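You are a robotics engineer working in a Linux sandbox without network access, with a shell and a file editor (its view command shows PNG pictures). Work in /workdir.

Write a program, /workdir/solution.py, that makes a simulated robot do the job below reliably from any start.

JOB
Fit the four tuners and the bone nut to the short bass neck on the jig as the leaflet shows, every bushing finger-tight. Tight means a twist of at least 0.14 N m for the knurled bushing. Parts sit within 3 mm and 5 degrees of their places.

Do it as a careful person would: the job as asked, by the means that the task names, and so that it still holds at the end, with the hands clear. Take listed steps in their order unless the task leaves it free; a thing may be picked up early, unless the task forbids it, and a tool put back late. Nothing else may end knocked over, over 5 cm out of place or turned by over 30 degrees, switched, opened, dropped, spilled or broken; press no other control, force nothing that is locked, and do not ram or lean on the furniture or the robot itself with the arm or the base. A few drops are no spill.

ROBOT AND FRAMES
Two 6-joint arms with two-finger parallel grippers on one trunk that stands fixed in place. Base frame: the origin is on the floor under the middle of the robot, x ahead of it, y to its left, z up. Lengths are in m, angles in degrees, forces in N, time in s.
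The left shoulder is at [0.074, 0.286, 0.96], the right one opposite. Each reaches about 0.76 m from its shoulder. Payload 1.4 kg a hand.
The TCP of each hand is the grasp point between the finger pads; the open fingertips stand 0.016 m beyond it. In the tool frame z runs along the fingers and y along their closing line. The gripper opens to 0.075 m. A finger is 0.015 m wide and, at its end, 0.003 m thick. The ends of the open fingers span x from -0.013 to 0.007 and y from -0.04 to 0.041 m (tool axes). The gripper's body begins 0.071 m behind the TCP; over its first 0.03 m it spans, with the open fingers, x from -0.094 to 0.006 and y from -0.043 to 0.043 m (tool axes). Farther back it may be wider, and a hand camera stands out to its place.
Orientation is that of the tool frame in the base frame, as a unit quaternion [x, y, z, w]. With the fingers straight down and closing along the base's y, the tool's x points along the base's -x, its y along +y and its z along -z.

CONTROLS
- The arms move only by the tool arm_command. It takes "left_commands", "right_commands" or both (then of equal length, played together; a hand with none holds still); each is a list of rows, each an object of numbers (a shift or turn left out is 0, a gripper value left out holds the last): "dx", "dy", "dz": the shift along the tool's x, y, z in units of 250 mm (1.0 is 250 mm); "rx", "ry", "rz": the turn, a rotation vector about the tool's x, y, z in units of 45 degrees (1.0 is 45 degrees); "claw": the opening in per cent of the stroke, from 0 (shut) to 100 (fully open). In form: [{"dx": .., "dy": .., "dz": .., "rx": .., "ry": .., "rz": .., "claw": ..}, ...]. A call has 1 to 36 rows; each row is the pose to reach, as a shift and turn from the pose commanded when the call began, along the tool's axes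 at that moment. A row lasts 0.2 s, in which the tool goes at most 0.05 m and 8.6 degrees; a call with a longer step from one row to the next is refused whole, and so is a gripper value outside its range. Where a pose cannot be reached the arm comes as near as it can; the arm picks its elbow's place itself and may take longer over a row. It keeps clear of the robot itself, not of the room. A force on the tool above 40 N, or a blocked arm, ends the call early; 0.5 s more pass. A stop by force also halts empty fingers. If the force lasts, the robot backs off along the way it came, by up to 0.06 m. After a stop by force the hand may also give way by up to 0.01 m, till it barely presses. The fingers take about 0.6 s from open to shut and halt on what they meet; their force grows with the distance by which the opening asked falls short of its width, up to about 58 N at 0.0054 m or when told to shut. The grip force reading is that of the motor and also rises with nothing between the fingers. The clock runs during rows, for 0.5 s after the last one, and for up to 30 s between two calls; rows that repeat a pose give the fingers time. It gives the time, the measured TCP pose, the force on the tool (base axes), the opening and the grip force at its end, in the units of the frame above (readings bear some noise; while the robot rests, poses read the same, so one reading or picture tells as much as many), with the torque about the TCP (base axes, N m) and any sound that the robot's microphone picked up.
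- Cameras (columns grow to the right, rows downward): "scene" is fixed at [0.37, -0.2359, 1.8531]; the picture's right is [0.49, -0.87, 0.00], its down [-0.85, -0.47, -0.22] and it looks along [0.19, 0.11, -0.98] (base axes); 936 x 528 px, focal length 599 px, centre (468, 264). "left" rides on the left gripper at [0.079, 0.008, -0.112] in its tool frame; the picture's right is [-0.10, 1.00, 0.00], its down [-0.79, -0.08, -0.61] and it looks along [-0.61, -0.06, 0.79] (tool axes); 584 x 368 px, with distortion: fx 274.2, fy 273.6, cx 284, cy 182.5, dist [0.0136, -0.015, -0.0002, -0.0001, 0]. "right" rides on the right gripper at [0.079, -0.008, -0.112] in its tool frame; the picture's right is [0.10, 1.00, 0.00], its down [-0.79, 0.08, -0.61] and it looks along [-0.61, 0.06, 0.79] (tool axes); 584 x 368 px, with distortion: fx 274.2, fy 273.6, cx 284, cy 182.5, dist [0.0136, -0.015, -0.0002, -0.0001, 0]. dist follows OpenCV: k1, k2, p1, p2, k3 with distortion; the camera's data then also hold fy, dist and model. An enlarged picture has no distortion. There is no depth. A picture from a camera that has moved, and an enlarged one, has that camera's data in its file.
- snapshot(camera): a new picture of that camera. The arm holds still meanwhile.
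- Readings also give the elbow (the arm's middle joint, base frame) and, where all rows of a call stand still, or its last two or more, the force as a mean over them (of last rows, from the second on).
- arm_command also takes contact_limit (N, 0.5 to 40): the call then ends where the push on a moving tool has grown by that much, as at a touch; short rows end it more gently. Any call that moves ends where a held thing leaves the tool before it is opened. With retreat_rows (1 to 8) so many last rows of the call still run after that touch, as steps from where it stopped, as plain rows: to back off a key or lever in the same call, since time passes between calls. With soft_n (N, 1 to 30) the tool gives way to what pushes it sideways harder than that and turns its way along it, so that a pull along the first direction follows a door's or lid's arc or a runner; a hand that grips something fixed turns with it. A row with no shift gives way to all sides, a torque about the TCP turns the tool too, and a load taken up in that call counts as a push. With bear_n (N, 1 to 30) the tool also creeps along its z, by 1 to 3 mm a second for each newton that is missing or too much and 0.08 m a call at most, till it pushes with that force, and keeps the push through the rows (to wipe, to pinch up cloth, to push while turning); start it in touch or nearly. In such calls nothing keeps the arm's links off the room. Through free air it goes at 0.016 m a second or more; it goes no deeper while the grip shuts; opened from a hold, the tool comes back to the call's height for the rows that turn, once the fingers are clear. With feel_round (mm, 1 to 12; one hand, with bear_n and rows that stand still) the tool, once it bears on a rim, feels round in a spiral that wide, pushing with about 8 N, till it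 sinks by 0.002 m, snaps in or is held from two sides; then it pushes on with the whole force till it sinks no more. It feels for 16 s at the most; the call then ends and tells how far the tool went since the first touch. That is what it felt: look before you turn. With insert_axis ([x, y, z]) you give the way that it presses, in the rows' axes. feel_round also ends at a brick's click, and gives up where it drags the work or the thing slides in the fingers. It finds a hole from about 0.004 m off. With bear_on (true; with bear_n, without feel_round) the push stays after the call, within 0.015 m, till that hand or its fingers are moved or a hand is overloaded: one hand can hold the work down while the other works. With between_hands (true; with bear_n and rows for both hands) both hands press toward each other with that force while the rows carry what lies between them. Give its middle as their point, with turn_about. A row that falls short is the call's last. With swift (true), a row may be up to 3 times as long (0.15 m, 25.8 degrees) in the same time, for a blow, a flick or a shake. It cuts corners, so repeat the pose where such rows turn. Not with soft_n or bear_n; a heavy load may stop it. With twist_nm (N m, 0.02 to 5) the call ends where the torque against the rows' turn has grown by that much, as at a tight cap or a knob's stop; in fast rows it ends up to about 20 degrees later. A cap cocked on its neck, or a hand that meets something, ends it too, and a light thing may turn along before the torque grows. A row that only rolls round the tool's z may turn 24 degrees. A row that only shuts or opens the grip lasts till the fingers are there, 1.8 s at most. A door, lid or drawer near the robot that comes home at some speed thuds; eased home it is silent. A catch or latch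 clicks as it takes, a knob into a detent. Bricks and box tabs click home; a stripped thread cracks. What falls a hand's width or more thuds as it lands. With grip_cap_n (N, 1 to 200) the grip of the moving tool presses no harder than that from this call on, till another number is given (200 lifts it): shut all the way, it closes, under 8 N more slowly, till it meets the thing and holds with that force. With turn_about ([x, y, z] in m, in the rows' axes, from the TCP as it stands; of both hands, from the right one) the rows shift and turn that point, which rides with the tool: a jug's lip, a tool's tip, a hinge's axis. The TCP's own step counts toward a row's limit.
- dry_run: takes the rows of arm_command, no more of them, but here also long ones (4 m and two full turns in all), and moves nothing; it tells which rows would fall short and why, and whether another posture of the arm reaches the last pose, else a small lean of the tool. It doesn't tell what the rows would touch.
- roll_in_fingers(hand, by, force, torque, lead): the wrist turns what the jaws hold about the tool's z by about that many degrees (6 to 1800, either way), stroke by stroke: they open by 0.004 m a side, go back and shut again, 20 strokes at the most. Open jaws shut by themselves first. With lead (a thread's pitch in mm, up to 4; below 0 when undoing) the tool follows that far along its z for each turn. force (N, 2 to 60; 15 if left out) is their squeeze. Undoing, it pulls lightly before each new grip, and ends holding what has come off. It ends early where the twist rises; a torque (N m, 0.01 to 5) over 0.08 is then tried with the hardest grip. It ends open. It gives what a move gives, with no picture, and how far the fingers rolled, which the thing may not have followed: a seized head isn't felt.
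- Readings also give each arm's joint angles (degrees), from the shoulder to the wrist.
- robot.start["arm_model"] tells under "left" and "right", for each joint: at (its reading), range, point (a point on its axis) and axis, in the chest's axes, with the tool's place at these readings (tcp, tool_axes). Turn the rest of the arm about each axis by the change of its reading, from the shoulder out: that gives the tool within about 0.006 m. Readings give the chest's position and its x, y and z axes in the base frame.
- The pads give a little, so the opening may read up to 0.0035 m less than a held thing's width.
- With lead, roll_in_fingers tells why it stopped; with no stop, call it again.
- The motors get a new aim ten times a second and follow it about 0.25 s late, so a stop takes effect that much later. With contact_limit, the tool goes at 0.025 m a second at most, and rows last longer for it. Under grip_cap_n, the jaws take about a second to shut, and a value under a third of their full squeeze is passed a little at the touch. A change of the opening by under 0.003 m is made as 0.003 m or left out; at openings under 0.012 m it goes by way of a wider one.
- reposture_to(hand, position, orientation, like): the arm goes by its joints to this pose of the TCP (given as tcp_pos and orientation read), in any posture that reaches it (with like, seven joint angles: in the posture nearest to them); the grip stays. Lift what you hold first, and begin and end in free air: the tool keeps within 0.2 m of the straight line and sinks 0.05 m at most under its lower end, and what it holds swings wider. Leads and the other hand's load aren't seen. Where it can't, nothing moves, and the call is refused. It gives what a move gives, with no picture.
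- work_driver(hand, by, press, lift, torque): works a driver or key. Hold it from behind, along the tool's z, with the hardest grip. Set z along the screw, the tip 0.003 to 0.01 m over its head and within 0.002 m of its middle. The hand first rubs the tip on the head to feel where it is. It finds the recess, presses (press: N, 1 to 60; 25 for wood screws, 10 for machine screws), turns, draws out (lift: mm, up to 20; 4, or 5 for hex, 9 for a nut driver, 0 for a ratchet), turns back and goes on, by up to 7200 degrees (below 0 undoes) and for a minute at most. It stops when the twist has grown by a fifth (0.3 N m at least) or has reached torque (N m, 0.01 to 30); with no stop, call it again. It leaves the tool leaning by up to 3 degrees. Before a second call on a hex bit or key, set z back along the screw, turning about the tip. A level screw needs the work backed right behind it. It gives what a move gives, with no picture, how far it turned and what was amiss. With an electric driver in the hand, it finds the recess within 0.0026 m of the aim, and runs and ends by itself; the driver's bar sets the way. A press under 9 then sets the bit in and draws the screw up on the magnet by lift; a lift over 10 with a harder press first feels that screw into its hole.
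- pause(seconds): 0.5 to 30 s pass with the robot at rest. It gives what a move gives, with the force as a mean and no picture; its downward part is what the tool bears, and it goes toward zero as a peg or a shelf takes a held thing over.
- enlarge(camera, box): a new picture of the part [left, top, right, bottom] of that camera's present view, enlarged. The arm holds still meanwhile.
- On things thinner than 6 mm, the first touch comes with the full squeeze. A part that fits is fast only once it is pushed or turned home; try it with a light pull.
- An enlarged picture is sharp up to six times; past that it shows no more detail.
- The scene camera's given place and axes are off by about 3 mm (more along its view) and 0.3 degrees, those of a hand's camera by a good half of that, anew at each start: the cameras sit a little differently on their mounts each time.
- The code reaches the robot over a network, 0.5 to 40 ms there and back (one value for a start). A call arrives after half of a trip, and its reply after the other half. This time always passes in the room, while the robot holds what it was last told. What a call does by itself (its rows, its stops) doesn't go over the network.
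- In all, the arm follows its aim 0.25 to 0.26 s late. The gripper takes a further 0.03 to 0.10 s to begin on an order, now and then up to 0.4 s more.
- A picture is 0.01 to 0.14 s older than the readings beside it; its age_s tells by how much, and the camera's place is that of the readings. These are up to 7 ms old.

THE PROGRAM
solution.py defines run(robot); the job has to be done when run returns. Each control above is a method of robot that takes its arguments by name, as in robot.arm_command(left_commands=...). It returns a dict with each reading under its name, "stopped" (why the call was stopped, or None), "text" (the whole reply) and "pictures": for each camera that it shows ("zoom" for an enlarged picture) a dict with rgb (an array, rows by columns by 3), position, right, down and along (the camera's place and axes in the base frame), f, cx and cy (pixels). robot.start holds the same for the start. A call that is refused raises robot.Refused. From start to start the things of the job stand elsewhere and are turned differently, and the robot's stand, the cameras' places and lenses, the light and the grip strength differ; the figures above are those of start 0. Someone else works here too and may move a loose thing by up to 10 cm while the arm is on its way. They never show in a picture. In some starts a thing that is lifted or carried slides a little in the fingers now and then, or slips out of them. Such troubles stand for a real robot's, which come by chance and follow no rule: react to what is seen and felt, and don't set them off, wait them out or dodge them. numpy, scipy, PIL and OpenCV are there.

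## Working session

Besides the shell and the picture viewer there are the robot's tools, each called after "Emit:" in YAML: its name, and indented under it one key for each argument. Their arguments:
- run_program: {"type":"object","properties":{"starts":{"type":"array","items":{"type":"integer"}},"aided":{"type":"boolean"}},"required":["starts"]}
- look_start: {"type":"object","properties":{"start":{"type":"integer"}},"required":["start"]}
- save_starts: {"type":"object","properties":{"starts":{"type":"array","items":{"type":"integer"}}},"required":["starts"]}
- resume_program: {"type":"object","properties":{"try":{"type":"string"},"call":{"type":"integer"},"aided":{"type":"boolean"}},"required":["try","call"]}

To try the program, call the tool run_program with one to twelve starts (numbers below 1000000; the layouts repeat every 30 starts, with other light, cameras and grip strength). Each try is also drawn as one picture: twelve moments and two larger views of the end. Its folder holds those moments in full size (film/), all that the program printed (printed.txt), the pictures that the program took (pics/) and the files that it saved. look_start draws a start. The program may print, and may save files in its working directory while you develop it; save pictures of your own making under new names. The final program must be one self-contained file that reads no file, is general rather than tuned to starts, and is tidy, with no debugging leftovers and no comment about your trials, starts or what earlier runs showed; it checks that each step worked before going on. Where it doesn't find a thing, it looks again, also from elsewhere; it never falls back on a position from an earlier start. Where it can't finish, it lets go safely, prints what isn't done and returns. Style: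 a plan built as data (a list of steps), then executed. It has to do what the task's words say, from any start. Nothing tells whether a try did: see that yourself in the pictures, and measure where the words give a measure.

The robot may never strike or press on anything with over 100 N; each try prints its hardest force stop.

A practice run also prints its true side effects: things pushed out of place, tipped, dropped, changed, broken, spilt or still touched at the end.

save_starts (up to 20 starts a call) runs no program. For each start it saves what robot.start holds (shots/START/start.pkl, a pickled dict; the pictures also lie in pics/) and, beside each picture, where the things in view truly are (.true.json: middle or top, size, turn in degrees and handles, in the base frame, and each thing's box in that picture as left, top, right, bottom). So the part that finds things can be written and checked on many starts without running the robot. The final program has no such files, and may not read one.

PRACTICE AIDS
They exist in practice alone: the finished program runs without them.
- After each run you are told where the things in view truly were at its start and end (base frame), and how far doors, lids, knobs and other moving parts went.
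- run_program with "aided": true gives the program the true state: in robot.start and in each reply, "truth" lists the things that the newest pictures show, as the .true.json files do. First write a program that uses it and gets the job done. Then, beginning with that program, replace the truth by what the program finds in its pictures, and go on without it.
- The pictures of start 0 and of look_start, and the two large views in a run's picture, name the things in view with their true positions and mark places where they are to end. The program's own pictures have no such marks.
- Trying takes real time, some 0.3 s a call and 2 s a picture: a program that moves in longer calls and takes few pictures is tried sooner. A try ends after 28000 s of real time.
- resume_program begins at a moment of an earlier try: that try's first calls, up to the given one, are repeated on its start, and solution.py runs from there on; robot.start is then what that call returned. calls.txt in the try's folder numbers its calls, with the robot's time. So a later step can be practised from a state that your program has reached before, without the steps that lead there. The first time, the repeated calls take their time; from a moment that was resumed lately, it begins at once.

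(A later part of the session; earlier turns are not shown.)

```bash
cd /workdir && ls -la src dev && cat src/00_head.py src/10_shapes.py
```

```text
dev:
total 124
drwxr-xr-x 2 agent agent 4096 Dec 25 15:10 .
drwxr-xr-x 8 agent agent 4096 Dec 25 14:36 ..
-rw-r--r-- 1 agent agent 2231 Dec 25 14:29 base.py
-rw-r--r-- 1 agent agent  297 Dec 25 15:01 build.py
-rw-r--r-- 1 agent agent 5932 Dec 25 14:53 collect_old.py
-rw-r--r-- 1 agent agent  934 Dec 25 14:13 common.py
-rw-r--r-- 1 agent agent  118 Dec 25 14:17 hdr.py
-rw-r--r-- 1 agent agent 1491 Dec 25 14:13 kin.py
-rw-r--r-- 1 agent agent 1936 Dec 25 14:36 lib.py
-rw-r--r-- 1 agent agent  580 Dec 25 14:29 mock.py
-rw-r--r-- 1 agent agent  777 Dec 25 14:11 mont.py
-rw-r--r-- 1 agent agent 5699 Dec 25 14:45 pshape.py
-rw-r--r-- 1 agent agent 1480 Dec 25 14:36 t1.py
-rw-r--r-- 1 agent agent  886 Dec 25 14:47 t10.py
-rw-r--r-- 1 agent agent 2381 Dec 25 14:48 t11.py
-rw-r--r-- 1 agent agent 1247 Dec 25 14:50 t12.py
-rw-r--r-- 1 agent agent 1136 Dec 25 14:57 t13.py
-rw-r--r-- 1 agent agent 1225 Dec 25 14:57 t14.py
-rw-r--r-- 1 agent agent 1899 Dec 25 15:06 t15.py
-rw-r--r-- 1 agent agent  336 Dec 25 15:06 t16.py
-rw-r--r-- 1 agent agent  882 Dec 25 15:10 t17.py
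-rw-r--r-- 1 agent agent  233 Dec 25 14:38 t2.py
-rw-r--r-- 1 agent agent 1356 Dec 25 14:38 t3.py
-rw-r--r-- 1 agent agent  584 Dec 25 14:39 t4.py
-rw-r--r-- 1 agent agent  800 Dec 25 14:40 t5.py
-rw-r--r-- 1 agent agent 1132 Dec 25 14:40 t6.py
-rw-r--r-- 1 agent agent 3955 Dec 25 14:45 t7.py
-rw-r--r-- 1 agent agent 1040 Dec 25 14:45 t8.py
-rw-r--r-- 1 agent agent 2640 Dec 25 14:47 t9.py

src:
total 56
drwxr-xr-x 2 agent agent  4096 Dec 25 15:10 .
drwxr-xr-x 8 agent agent  4096 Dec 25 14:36 ..
-rw-r--r-- 1 agent agent  2334 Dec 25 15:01 00_head.py
-rw-r--r-- 1 agent agent  8809 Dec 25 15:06 10_shapes.py
-rw-r--r-- 1 agent agent 14835 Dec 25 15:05 20_vision.py
-rw-r--r-- 1 agent agent 12395 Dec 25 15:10 30_arm.py
"""Fits four tuners, their washers and bushings, and the bone nut to a bass neck on its jig.

The parts are found by laying edge models over the pictures.  The same models tell where the
hands truly are, and a filter learns from this how the arms depart from their readings.
The jig stands too far off for an upright hand, so the hands work leaning forward.
"""
import functools
import itertools

import cv2
import numpy as np
from scipy.spatial import ConvexHull, cKDTree
from scipy.spatial.transform import Rotation

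MM = 0.001
DEG = np.pi / 180
BENCH = 0.74


class Setback(Exception):
    """A step did not do what it should."""


# ---------------------------------------------------------------- poses (4 x 4 matrices)

def shift(x=0.0, y=0.0, z=0.0):
    pose = np.eye(4)
    pose[:3, 3] = x, y, z
    return pose


def turn(axis, degrees):
    i, j = {"x": (1, 2), "y": (2, 0), "z": (0, 1)}[axis]
    pose = np.eye(4)
    pose[i, i] = pose[j, j] = np.cos(degrees * DEG)
    pose[j, i] = np.sin(degrees * DEG)
    pose[i, j] = -pose[j, i]
    return pose


def inverse(pose):
    out = np.eye(4)
    out[:3, :3] = pose[:3, :3].T
    out[:3, 3] = -pose[:3, :3].T @ pose[:3, 3]
    return out


def apply(pose, points):
    return np.asarray(points, float) @ pose[:3, :3].T + pose[:3, 3]


def motion(twist, pivot):
    """The move that turns by twist[3:] about the pivot and shifts by twist[:3]."""
    pose = np.eye(4)
    pose[:3, :3] = Rotation.from_rotvec(twist[3:]).as_matrix()
    pose[:3, 3] = twist[:3] + pivot - pose[:3, :3] @ pivot
    return pose


def gap(pose, other):
    """The shift and the rotation vector, in base axes, that lead from other to pose."""
    spin = Rotation.from_matrix(pose[:3, :3] @ other[:3, :3].T).as_rotvec()
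    return np.r_[pose[:3, 3] - other[:3, 3], spin]


def heading(pose):
    return np.arctan2(pose[1, 0], pose[0, 0]) / DEG


def slant(pose):
    return np.arccos(np.clip(pose[2, 2], -1, 1)) / DEG


def wrap(degrees, period=360):
    return (degrees + period / 2) % period - period / 2


def standing(x, y, yaw=0.0, height=0.0):
    return shift(x, y, BENCH + height) @ turn("z", yaw)


def spread(xy, z, tilt, yaw):
    """Standard deviations of a pose, from millimetres and degrees."""
    return np.array([xy * MM, xy * MM, z * MM, tilt * DEG, tilt * DEG, yaw * DEG]) + 1e-7


# ---------------------------------------------------------------- shapes (in mm)

WALL, WOOD, CHERRY, CORK = (150, 135, 105), (175, 143, 97), (170, 110, 60), (160, 110, 62)
MAPLE, ROSEWOOD, WALNUT = (232, 182, 88), (62, 50, 50), (95, 62, 48)
BLACK, GRAPHITE, SLATE, SHADOW = (28, 28, 28), (44, 46, 48), (55, 58, 60), (55, 35, 18)
BONE, STEEL, BRASS, MIRROR = (240, 235, 212), (185, 178, 162), (215, 160, 35), None


class Solid:
    """A convex piece of a thing: its face planes, its edges, points on its skin and its colour.

    traced tells which edges are looked for in pictures: "all", "upper" or "none".
    """

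    def __init__(self, corners, colour, traced="all"):
        corners = np.asarray(corners, float) * MM
        hull = ConvexHull(corners)
        self.planes, face = np.unique(np.round(hull.equations, 7), axis=0, return_inverse=True)
        self.corners, self.colour = corners[hull.vertices], colour
        self.triangles = corners[hull.simplices]
        ends, faces = [], []
        for i, simplex in enumerate(hull.simplices):
            for k, j in enumerate(hull.neighbors[i]):
                underneath = min(self.planes[face[i], 2], self.planes[face[j], 2]) < -0.9
                wanted = traced == "all" or (traced == "upper" and not underneath)
                if i < j and face[i] != face[j] and wanted:
                    a, b = corners[np.delete(simplex, k)]
                    cuts = np.linspace(a, b, int(np.linalg.norm(b - a) / 0.02) + 2)
                    ends += zip(cuts, cuts[1:])
                    faces += [(face[i], face[j])] * (len(cuts) - 1)
        self.ends, self.faces = np.reshape(ends, (-1, 2, 3)), np.array(faces, int).reshape(-1, 2)
        normals = self.planes[self.faces, :3]
        self.sharp = (normals[:, 0] * normals[:, 1]).sum(1) < 0.5

    @functools.lru_cache(None)
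    def skin(self, spacing):
        points = [self.corners]
        for triangle in self.triangles:
            tip = np.linalg.norm(np.roll(triangle, 1, 0) - np.roll(triangle, -1, 0), axis=1).argmin()
            a, b, c = np.roll(triangle, -tip, 0)
            length = max(np.linalg.norm(b - a), np.linalg.norm(c - a))
            for share in np.linspace(0, 1, int(length / spacing) + 2)[1:]:
                count = int(share * np.linalg.norm(c - b) / spacing) + 2
                points.append(np.linspace(a + share * (b - a), a + share * (c - a), count))
        points = np.concatenate(points)
        return points[np.unique(np.round(points / (0.7 * spacing)), axis=0, return_index=True)[1]]


def prism(outline, low, high, colour, traced="all"):
    return Solid([(x, y, z) for x, y in outline for z in (low, high)], colour, traced)


def box(xs, ys, zs, colour, traced="all"):
    return Solid(list(itertools.product(xs, ys, zs)), colour, traced)


def lathe(profile, colour, x=0.0, y=0.0, sides=24, traced="all"):
    """A round piece with an upright axis, from (diameter, height) pairs."""
    angles = np.arange(sides) * 2 * np.pi / sides
    return Solid([(x + d / 2 * np.cos(a), y + d / 2 * np.sin(a), z)
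                  for d, z in profile for a in angles], colour, traced)


def spot(diameter, z, colour, x=0.0, y=0.0, sides=24):
    return lathe([(diameter, z), (diameter, z + 0.06)], colour, x, y, sides)


PITCH = 45.0
BOARD, RIM, CORK_TOP = 18.0, 25.0, 23.0
CASE, THREAD_TOP, POST_TOP = 13.0, 38.0, 52.0
HEAD_BACK, HEAD_FACE, SLOT_FLOOR, FRETBOARD = 8.0, 22.0, 24.0, 29.0
NECK_AXIS, SLOT, NECK_END = -12.0, -180.0, -554.5
RIDGE, WASHER_THICK, BUSHING_HIGH, NUT_HIGH = 15.0, 2.0, 9.0, 10.5


def half_width(y):
    return 19.0 + 9.0 * (y - SLOT) / (NECK_END - SLOT)


def jig_shape():
    """The origin is on the bench under the first pocket; the pockets follow along -y."""
    solids = [box((-52.2, 62.6), (40.0, -569.2), (0, BOARD), CHERRY),
              box((-47.0, 23.0), (-490.0, -549.5), (BOARD, CORK_TOP), CORK)]
    for x, y in itertools.product((-40.7, 50.6), (28.1, -560.3)):
        solids.append(lathe([(7.4, BOARD), (4.4, BOARD + 1.5)], STEEL, x, y, 12))
    for y in -PITCH * np.arange(4):
        high = (BOARD, RIM)
        solids.append(box((-19.5, -16.0), (y - 17.4, y + 17.4), high, SLATE))
        for side in (-1, 1):
            solids.append(box((-19.5, 19.5), (y + side * 13.5, y + side * 17.4), high, SLATE))
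            solids.append(box((16.0, 19.5), (y + side * 5.5, y + side * 17.4), high, SLATE))
    return solids


def neck_shape():
    """The origin is under the first hole, level with the back of the heel."""
    def strip(start, end):
        return [(NECK_AXIS + side * half_width(y), y) for y in (start, end) for side in (-1, 1)]

    head = [(17.8, 23.8), (13.8, 27.8), (-15.9, 27.8), (-46.0, -9.9), (-52.0, -124.8),
            (-31.0, -172.0), (7.0, -172.0), (17.8, -150.0)]
    back = [(NECK_AXIS + half_width(y) * np.cos(a), y, SLOT_FLOOR - 22 * np.sin(a))
            for y in (-172.0, -470.0) for a in np.linspace(0, np.pi, 9)]
    solids = [prism(head, HEAD_BACK, HEAD_FACE, MAPLE, "upper"),
              prism(strip(SLOT - 3, NECK_END), SLOT_FLOOR, FRETBOARD, ROSEWOOD),
              prism(strip(SLOT + 3, SLOT + 8), SLOT_FLOOR, FRETBOARD, ROSEWOOD),
              Solid(back, MAPLE, "none"),
              prism(strip(-470.0, NECK_END), 0, SLOT_FLOOR, MAPLE, "none")]
    solids += [spot(13.0, HEAD_FACE, SHADOW, 0, -PITCH * i) for i in range(4)]
    frets = SLOT - 583.2 * (1 - 0.5 ** (np.arange(18) / 12))
    solids += [prism(strip(y + 0.7, y - 0.7), FRETBOARD, FRETBOARD + 0.5, BONE) for y in frets[1:]]
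    solids += [spot(5.5, FRETBOARD, BONE, NECK_AXIS, frets[i - 1:i + 1].mean(), 12)
               for i in (3, 5, 7, 9, 12, 15, 17)]
    return solids


def tuner_shape():
    """The origin is under the post; the key points along x."""
    key = [(x, side * y) for x, y in ((30.6, 5.9), (44.3, 14.7), (55.0, 9.8)) for side in (-1, 1)]
    rounding = [(0, 2, 1), (2, 0, 1), (1, 2, 0), (2, 1, 0), (0, 2, CASE - 2.4), (2, 0, CASE - 2.4),
                (0.6, 2, CASE - 1), (2, 0.6, CASE - 1), (2, 2, CASE - 0.5)]
    case = [(sx * (15.2 - a), sy * (12.8 - b), z)
            for sx in (-1, 1) for sy in (-1, 1) for a, b, z in rounding]
    return [Solid(case, STEEL), box((-13.4, 13.4), (-11, 11), (CASE - 0.5, CASE - 0.4), (225, 222, 212)),
            prism(key, 8.2, 11.7, STEEL, "upper"), box((15, 31), (-2.2, 2.2), (7.8, 12), STEEL, "none"),
            lathe([(11.8, CASE - 0.5), (11.8, THREAD_TOP - 1.5), (9, THREAD_TOP)], MIRROR),
            lathe([(9, THREAD_TOP), (9, POST_TOP - 2.5), (6.2, POST_TOP)], MIRROR),
            spot(6.2, POST_TOP, STEEL, sides=16)]


def rest_shape():
    """The origin is on the bench under the first washer; the others follow along -y."""
    return [box((-21.8, 21.8), (24.5, -224.5), (0, 6), WALNUT),
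            box((-2.5, 2.5), (20, -164), (6, RIDGE), WALNUT, "none"),
            box((-7, 7), (-186, -210), (6, 11), WALNUT, "none")]


def ring_shape(outer, inner, high, colour, hollow):
    return [lathe([(outer, 0), (outer, high)], colour, sides=32), spot(inner, high, hollow)]


def finger_shape(side):
    """In tool axes, with the pad at y = 0; from its end back to the slide."""
    sections = [[(x, side * y, z) for x in (back, 6.0) for y in (0, thick)]
                for back, thick, z in ((-5.9, 2.9, 14.3), (-26.2, 7.5, -12.3), (-50.0, 26.1, -58.2))]
    return [Solid(sections[0] + sections[1], BLACK), Solid(sections[1] + sections[2], BLACK)]


SHAPES = {
    "jig": jig_shape(),
    "neck": neck_shape(),
    "tuner": tuner_shape(),
    "rest": rest_shape(),
    "washer": ring_shape(24, 12.7, WASHER_THICK, GRAPHITE, WALNUT),
    "bushing": ring_shape(20.3, 13.6, BUSHING_HIGH, BRASS, (90, 62, 20)),
    "nut": [box((-19, 19), (-2.4, 2.4), (0, NUT_HIGH), BONE)],
    "bench": [box((-500, 700), (-1500, 1500), (-30, 0), WOOD, "none")],
    "finger+": finger_shape(1),
    "finger-": finger_shape(-1),
    "palm": [box((-94, 6), (-48, 48), (-101, -58), BLACK, "none"),
             box((-76, -12), (-32, 32), (-200, -101), BLACK, "none")],
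    "camera": [box((64, 94), (-23, 23), (-130, -102), BLACK, "none"),
               box((-12, 70), (-6, 6), (-135, -112), BLACK, "none")],
}


class Thing:
    """A shape at a pose."""

    def __init__(self, kind, pose):
        self.kind, self.pose, self.solids = kind, pose, SHAPES[kind]

    @property
    def place(self):
        return self.pose[:3, 3]

    def moved(self, move):
        return Thing(self.kind, move @ self.pose)

    def skin(self, spacing=0.004):
        return apply(self.pose, np.concatenate([solid.skin(spacing) for solid in self.solids]))


GROUND = Thing("bench", standing(0.6, 0))


def hand_parts(pose, width):
    return [Thing("finger+", pose @ shift(y=width / 2)), Thing("finger-", pose @ shift(y=-width / 2)),
            Thing("palm", pose)]
```

```bash
cd /workdir && cat src/20_vision.py
```

```text
# ---------------------------------------------------------------- laying shapes over pictures

class View:
    """A picture with its camera; the pose's axes are the picture's right, down and along."""

    def __init__(self, picture):
        self.rgb = np.ascontiguousarray(picture["rgb"], np.uint8)
        self.size = np.array(self.rgb.shape[1::-1])
        self.focal = np.array([picture["f"], picture.get("fy", picture["f"])], float)
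        self.centre = np.array([picture["cx"], picture["cy"]], float)
        self.bend = np.asarray(picture.get("dist", (0, 0)), float)[:2]
        self.pose = np.eye(4)
        axes = np.stack([picture["right"], picture["down"], picture["along"]], 1)
        self.pose[:3, :3] = Rotation.from_matrix(axes).as_matrix()
        self.pose[:3, 3] = picture["position"]
        self.blurred = {}

    def swell(self, flat):
        r2 = np.minimum((flat ** 2).sum(-1, keepdims=True), 2.0)
        return 1 + r2 * (self.bend[0] + r2 * self.bend[1])

    def depth(self, points):
        return (points - self.pose[:3, 3]) @ self.pose[:3, 2]

    def project(self, points):
        local = (np.asarray(points, float) - self.pose[:3, 3]) @ self.pose[:3, :3]
        flat = local[..., :2] / np.maximum(local[..., 2:], 1e-3)
        return flat * self.swell(flat) * self.focal + self.centre

    def rays(self, pixels):
        flat = (np.asarray(pixels, float) - self.centre) / self.focal
        flat = flat / self.swell(flat / self.swell(flat))
        return flat @ self.pose[:3, :2].T + self.pose[:3, 2]

    def shows(self, pixels, border=0):
        return ((pixels > border) & (pixels < self.size - border)).all(-1)

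    def gain(self):
        """The factors that bring the bench top, which most of the work area shows, to its own colour."""
        level = np.stack(np.meshgrid(np.linspace(0.4, 0.8, 40), np.linspace(-0.5, 0.4, 80), BENCH), -1)
        pixels = self.project(level.reshape(-1, 3))
        seen = self.colours(pixels[None], 2.0)[0, self.shows(pixels)]
        return np.float32(WOOD) / np.median(seen, axis=0).clip(20) if len(seen) else 1.0

    def colours(self, pixels, blur):
        if blur not in self.blurred:
            self.blurred[blur] = cv2.GaussianBlur(self.rgb, (0, 0), blur)
        return cv2.remap(self.blurred[blur], (pixels - 0.5).astype(np.float32), None,
                         cv2.INTER_LINEAR, borderMode=cv2.BORDER_REPLICATE).astype(np.float32)


def cast(view, things, pixels):
    """What each pixel should show: its depth, the solid's number and its colour (nan: a mirror)."""
    rays = view.rays(pixels)
    depth, owner = np.full(len(rays), 9.0), np.full(len(rays), -1)
    colour = np.tile(np.array(WALL, float), (len(rays), 1))
    number = -1
    for thing in things:
        eye, local = apply(inverse(thing.pose), view.pose[:3, 3]), rays @ thing.pose[:3, :3]
        for solid in thing.solids:
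            number += 1
            corners = apply(thing.pose, solid.corners)
            ahead = view.depth(corners) > 0.01
            if not ahead.any():
                continue
            near = np.arange(len(rays))
            if ahead.all():
                outline = view.project(corners)
                near = near[((pixels > outline.min(0) - 2) & (pixels < outline.max(0) + 2)).all(1)]
            if not len(near):
                continue
            slope = local[near] @ solid.planes[:, :3].T + 1e-12
            meets = -(solid.planes[:, :3] @ eye + solid.planes[:, 3]) / slope
            entries = np.where(slope < 0, meets, -9.0)
            face, entry = entries.argmax(1), entries.max(1)
            hit = (entry < np.where(slope > 0, meets, 9.0).min(1)) & (entry > 0) & (entry < depth[near])
            upward = solid.planes[face[hit], :3] @ thing.pose[2, :3]
            near = near[hit]
            depth[near], owner[near] = entry[hit], number
            shade = (0.65 + 0.35 * upward)[:, None]
            colour[near] = shade * solid.colour if solid.colour else np.nan
    return depth, owner, colour


class Edges:
    """Points on the visible edges of some things, with the change of colour expected at each."""

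    def __init__(self, view, things, others, spacing=4.0):
        ends, owners, number = [np.zeros((0, 2, 3))], [np.zeros((0, 2), int)], -1
        for k, thing in enumerate(things):
            eye = apply(inverse(thing.pose), view.pose[:3, 3])
            for solid in thing.solids:
                number += 1
                if len(solid.ends):
                    front = (solid.planes[:, :3] @ eye + solid.planes[:, 3] > 0)[solid.faces].sum(1)
                    seen = (front == 1) | ((front == 2) & solid.sharp)
                    ends.append(apply(thing.pose, solid.ends[seen]))
                    owners.append(np.tile([number, k], (seen.sum(), 1)))
        ends, owners = np.concatenate(ends), np.concatenate(owners)
        pixels = view.project(ends)
        keep = (view.depth(ends) > 0.02).all(1) & view.shows(pixels.mean(1), -0.3 * view.size[0])
        ends, owners, run = ends[keep], owners[keep], pixels[keep, 1] - pixels[keep, 0]
        lengths = np.linalg.norm(run, axis=1) + 1e-9
        marks = np.arange(spacing / 2, lengths.sum(), max(spacing, lengths.sum() / 2500))
        piece = np.searchsorted(lengths.cumsum(), marks)
        share = (lengths.cumsum()[piece] - marks) / lengths[piece]
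        points = ends[piece, 1] + share[:, None] * (ends[piece, 0] - ends[piece, 1])
        normals = (run[piece] / lengths[piece, None])[:, ::-1] * [1, -1]
        pixels = view.project(points)
        sides = np.concatenate([pixels + 1.2 * normals, pixels - 1.2 * normals])
        depth, owner, colour = (np.array(np.split(a, 2)) for a in cast(view, things + others, sides))
        own, mirror = owner == owners[piece, 0], np.isnan(colour[..., 0]).any(0)
        hidden = (~own & (depth < view.depth(points) - 0.004 - 3 * view.depth(points) ** 2
                          / view.focal[0] / np.abs(view.pose[2, 3] - points[:, 2]).clip(0.02))).any(0)
        contrast = np.nan_to_num(colour[0] - colour[1])
        strength = np.linalg.norm(contrast, axis=1)
        keep = (view.shows(pixels, 4) & own.any(0) & ~hidden
                & np.where(mirror, ~np.isnan(colour[..., 0]).all(0), strength > 25))
        self.view, self.points, self.normals = view, points[keep], normals[keep]
        self.contrast = (contrast / (strength[:, None] + 1e-9))[keep]
        self.mirror, self.thing = mirror[keep], owners[piece, 1][keep]

    def response(self, change):
        """How well changes of colour (edges by trials by 3) match what is expected, 0 to 1."""
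        signed = np.einsum("ijk,ik->ij", change, self.contrast)
        value = np.where(self.mirror[:, None], 0.7 * np.linalg.norm(change, axis=2), signed)
        return value.clip(0) / (np.abs(value) + 12)

    def scores(self, moves, blur):
        """The mean match of the edges after each of the moves."""
        scores = []
        for some in np.array_split(moves, len(moves) // 400 + 1):
            points = np.einsum("kab,ib->ika", some[:, :3, :3], self.points) + some[:, :3, 3]
            pixels, step = self.view.project(points), blur * self.normals[:, None]
            change = self.view.colours(pixels + step, blur) - self.view.colours(pixels - step, blur)
            scores.append((self.response(0.5 * change) * self.view.shows(pixels)).mean(0))
        return np.concatenate(scores)

    def offsets(self, move, reach):
        """How far along its normal each edge is found, and how clearly."""
        steps = np.arange(-reach - 2, reach + 2.01, 0.5)
        pixels = self.view.project(apply(move, self.points))[:, None] + steps[:, None] * self.normals[:, None]
        along = 1.5 * self.normals[:, None, ::-1] * [1, -1]
        profile = sum(self.view.colours(pixels + k * along, 0.7) for k in (-1, 0, 1)) / 3
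        match, steps = self.response((profile[:, 3:] - profile[:, :-3]) / 1.5), steps[:-3] + 0.75
        left, middle, right = match[:, :-2], match[:, 1:-1], match[:, 2:]
        peaks = np.where((middle >= left) & (middle > right), middle, 0)
        best = (peaks * np.exp(-0.5 * (steps[1:-1] / reach) ** 2)).argmax(1)
        a, b, c = (m[np.arange(len(best)), best] for m in (left, middle, right))
        found = steps[1:-1][best] + 0.25 * ((a - c) / np.minimum(a - 2 * b + c, -1e-6)).clip(-2, 2)
        return found, (2.5 * peaks[np.arange(len(best)), best] - 0.25).clip(0, 1)

    def jacobian(self, move, pivot):
        points = apply(move, self.points)
        here = self.view.project(points)
        slope = np.stack([((self.view.project(points + 1e-5 * axis) - here) * self.normals).sum(1)
                          for axis in np.eye(3)], 1) / 1e-5
        return np.hstack([slope, np.cross(points - pivot, slope)])


class Fit:
    """The move that lays some things over pictures of them, and how well it does.

    sigma holds the move to what is likely; information is what the pictures tell about it,
    and quality the share of the expected edges that is seen.
    """

    def __init__(self, views, things, others, pivot, sigma, reaches=(6, 3, 1.5), start=None):
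        self.move = np.eye(4) if start is None else start
        self.information, self.quality, self.count = np.zeros((6, 6)), 0.0, 0
        self.shares = np.zeros((2, len(things)))
        prior = np.diag(np.asarray(sigma) ** -2.0) if np.ndim(sigma) == 1 else np.linalg.inv(sigma)
        for reach in reaches:
            moved = [thing.moved(self.move) for thing in things]
            sets = [e for e in (Edges(view, moved, others) for view in views) if len(e.points)]
            if not sets:
                return
            base = inverse(self.move)
            for _ in range(3):
                since, centre = self.move @ base, apply(self.move, pivot)
                found, clear = map(np.concatenate, zip(*(e.offsets(since, reach) for e in sets)))
                jacobian = np.concatenate([e.jacobian(since, centre) for e in sets])
                so_far, step = gap(self.move @ shift(*pivot), shift(*pivot)), np.zeros(6)
                for width in (reach, 0.6 * reach, 0.4 * reach + 0.2):
                    weight = clear / (1 + ((found - jacobian @ step) / width) ** 2) ** 2
                    self.information = jacobian.T @ (jacobian * weight[:, None]) / (2 + reach) ** 2
                    pull = jacobian.T @ (weight * found) / (2 + reach) ** 2
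                    step = np.linalg.solve(self.information + prior, pull - prior @ so_far)
                self.move = motion(step, centre) @ self.move
        seen = clear * np.exp(-0.5 * ((found - jacobian @ step) / 1.2) ** 2)
        owner = np.concatenate([e.thing for e in sets])
        self.shares = np.array([np.bincount(owner, w, len(things)) for w in (seen, None)])
        self.quality, self.count = seen.mean(), len(seen)


def best_fit(views, things, others, pivot, sigma, moves, blur=2.0, tries=3):
    """Tries the moves on the first view and refines the best few that differ."""
    edges = Edges(views[0], things, others)
    if len(edges.points) < 10:
        return Fit(views, things, others, pivot, sigma)
    edges = Edges(views[0], things, others, 4.0 * max(1, len(edges.points) / 250))
    scores, fits = edges.scores(moves, blur), []
    probes = edges.points[::len(edges.points) // 6 + 1]
    places = views[0].project(np.einsum("kab,ib->kia", moves[:, :3, :3], probes) + moves[:, None, :3, 3])
    for _ in range(tries):
        best = scores.argmax()
        if fits and scores[best] < 0.75 * top:
            break
        top = top if fits else scores[best]
        fits.append(Fit(views, things, others, pivot, sigma, (2 * blur, 3, 1.5), moves[best]))
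        scores[np.linalg.norm(places - places[best], axis=2).mean(1) < 3 * blur] = -1
    most = max(fit.count for fit in fits) + 1
    return max(fits, key=lambda fit: fit.quality * min(1, fit.count / most / 0.7))


def grid(pivot, axes, spans, steps):
    """Moves along and about the given axes: spans and steps hold three shifts and three turns."""
    ranges = [np.arange(-round(span / step), round(span / step) + 1) * step if span else [0.0]
              for span, step in zip(spans, steps)]
    twists = np.stack(np.meshgrid(*ranges), -1).reshape(-1, 6)
    moves = np.tile(np.eye(4), (len(twists), 1, 1))
    moves[:, :3, :3] = Rotation.from_rotvec(twists[:, 3:] @ axes.T).as_matrix()
    moves[:, :3, 3] = twists[:, :3] @ axes.T + pivot - moves[:, :3, :3] @ pivot
    return moves


def slopes(picture, hue, low, high):
    """Which way a map grows in that hue between two levels, with strong edges counting alike."""
    grey = np.clip((picture @ np.float32(hue) - low) / (high - low), 0.1, 0.9).astype(np.float32)
    slope = np.stack(np.gradient(cv2.GaussianBlur(grey, (0, 0), 1.2)), -1)
    return slope / (np.linalg.norm(slope, axis=2, keepdims=True) + 0.15)


def likely_poses(view, model, top, hue, yaws, region, step=0.0015):
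    """Where and how turned a thing, lying as the model does, best matches the picture."""
    corners = apply(model.pose, np.concatenate([solid.corners for solid in model.solids]))
    radius = int(min(np.linalg.norm(corners[:, :2], axis=1).max(), 0.2) / step) + 4
    size = (np.subtract(region[1], region[0]) / step).astype(int) + 1
    x, y = np.meshgrid(*(region[0][i] + step * np.arange(-radius, size[i] + radius) for i in (0, 1)),
                       indexing="ij")
    level = np.stack([x, y, np.full_like(x, BENCH + top * MM)], -1)
    shown = view.shows(view.project(level), 2) & (view.depth(level) > 0.02)
    eye = View({"rgb": np.zeros((2 * radius + 1,) * 2 + (3,)), "f": 5 / step, "cx": radius, "cy": radius,
                "position": (0, 0, level[0, 0, 2] + 5), "right": (0, 1, 0), "down": (1, 0, 0),
                "along": (0, 0, -1)})
    drawn = cast(eye, [model, Thing("bench", standing(0, 0))], np.indices(eye.size).T.reshape(-1, 2))[2]
    drawn = np.where(np.isnan(drawn), STEEL, drawn).reshape(eye.rgb.shape).astype(np.float32)
    low, high = np.dot(WOOD, hue), (drawn @ hue).max()
    field = slopes(view.colours(view.project(level), 0.7) * view.gain(), hue, low, high) * shown[..., None]
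    best, best_yaw = np.full(size, -1.0), np.zeros(size)
    for yaw in yaws:
        spin = cv2.getRotationMatrix2D((radius, radius), float(yaw), 1)
        pattern = slopes(cv2.warpAffine(drawn, spin, drawn.shape[:2], borderValue=WOOD), hue, low, high)
        score = cv2.matchTemplate(field, pattern, cv2.TM_CCORR) / (pattern ** 2).sum()
        best_yaw[score > best], best = yaw, np.maximum(score, best)
    peaks = np.argwhere((best >= cv2.dilate(best, np.ones((9, 9)))) & (best > 0.25))
    return [(shift(*(region[0] + step * peak)) @ turn("z", best_yaw[tuple(peak)]) @ model.pose,
             best[tuple(peak)]) for peak in peaks[np.argsort(-best[tuple(peaks.T)])]]
```

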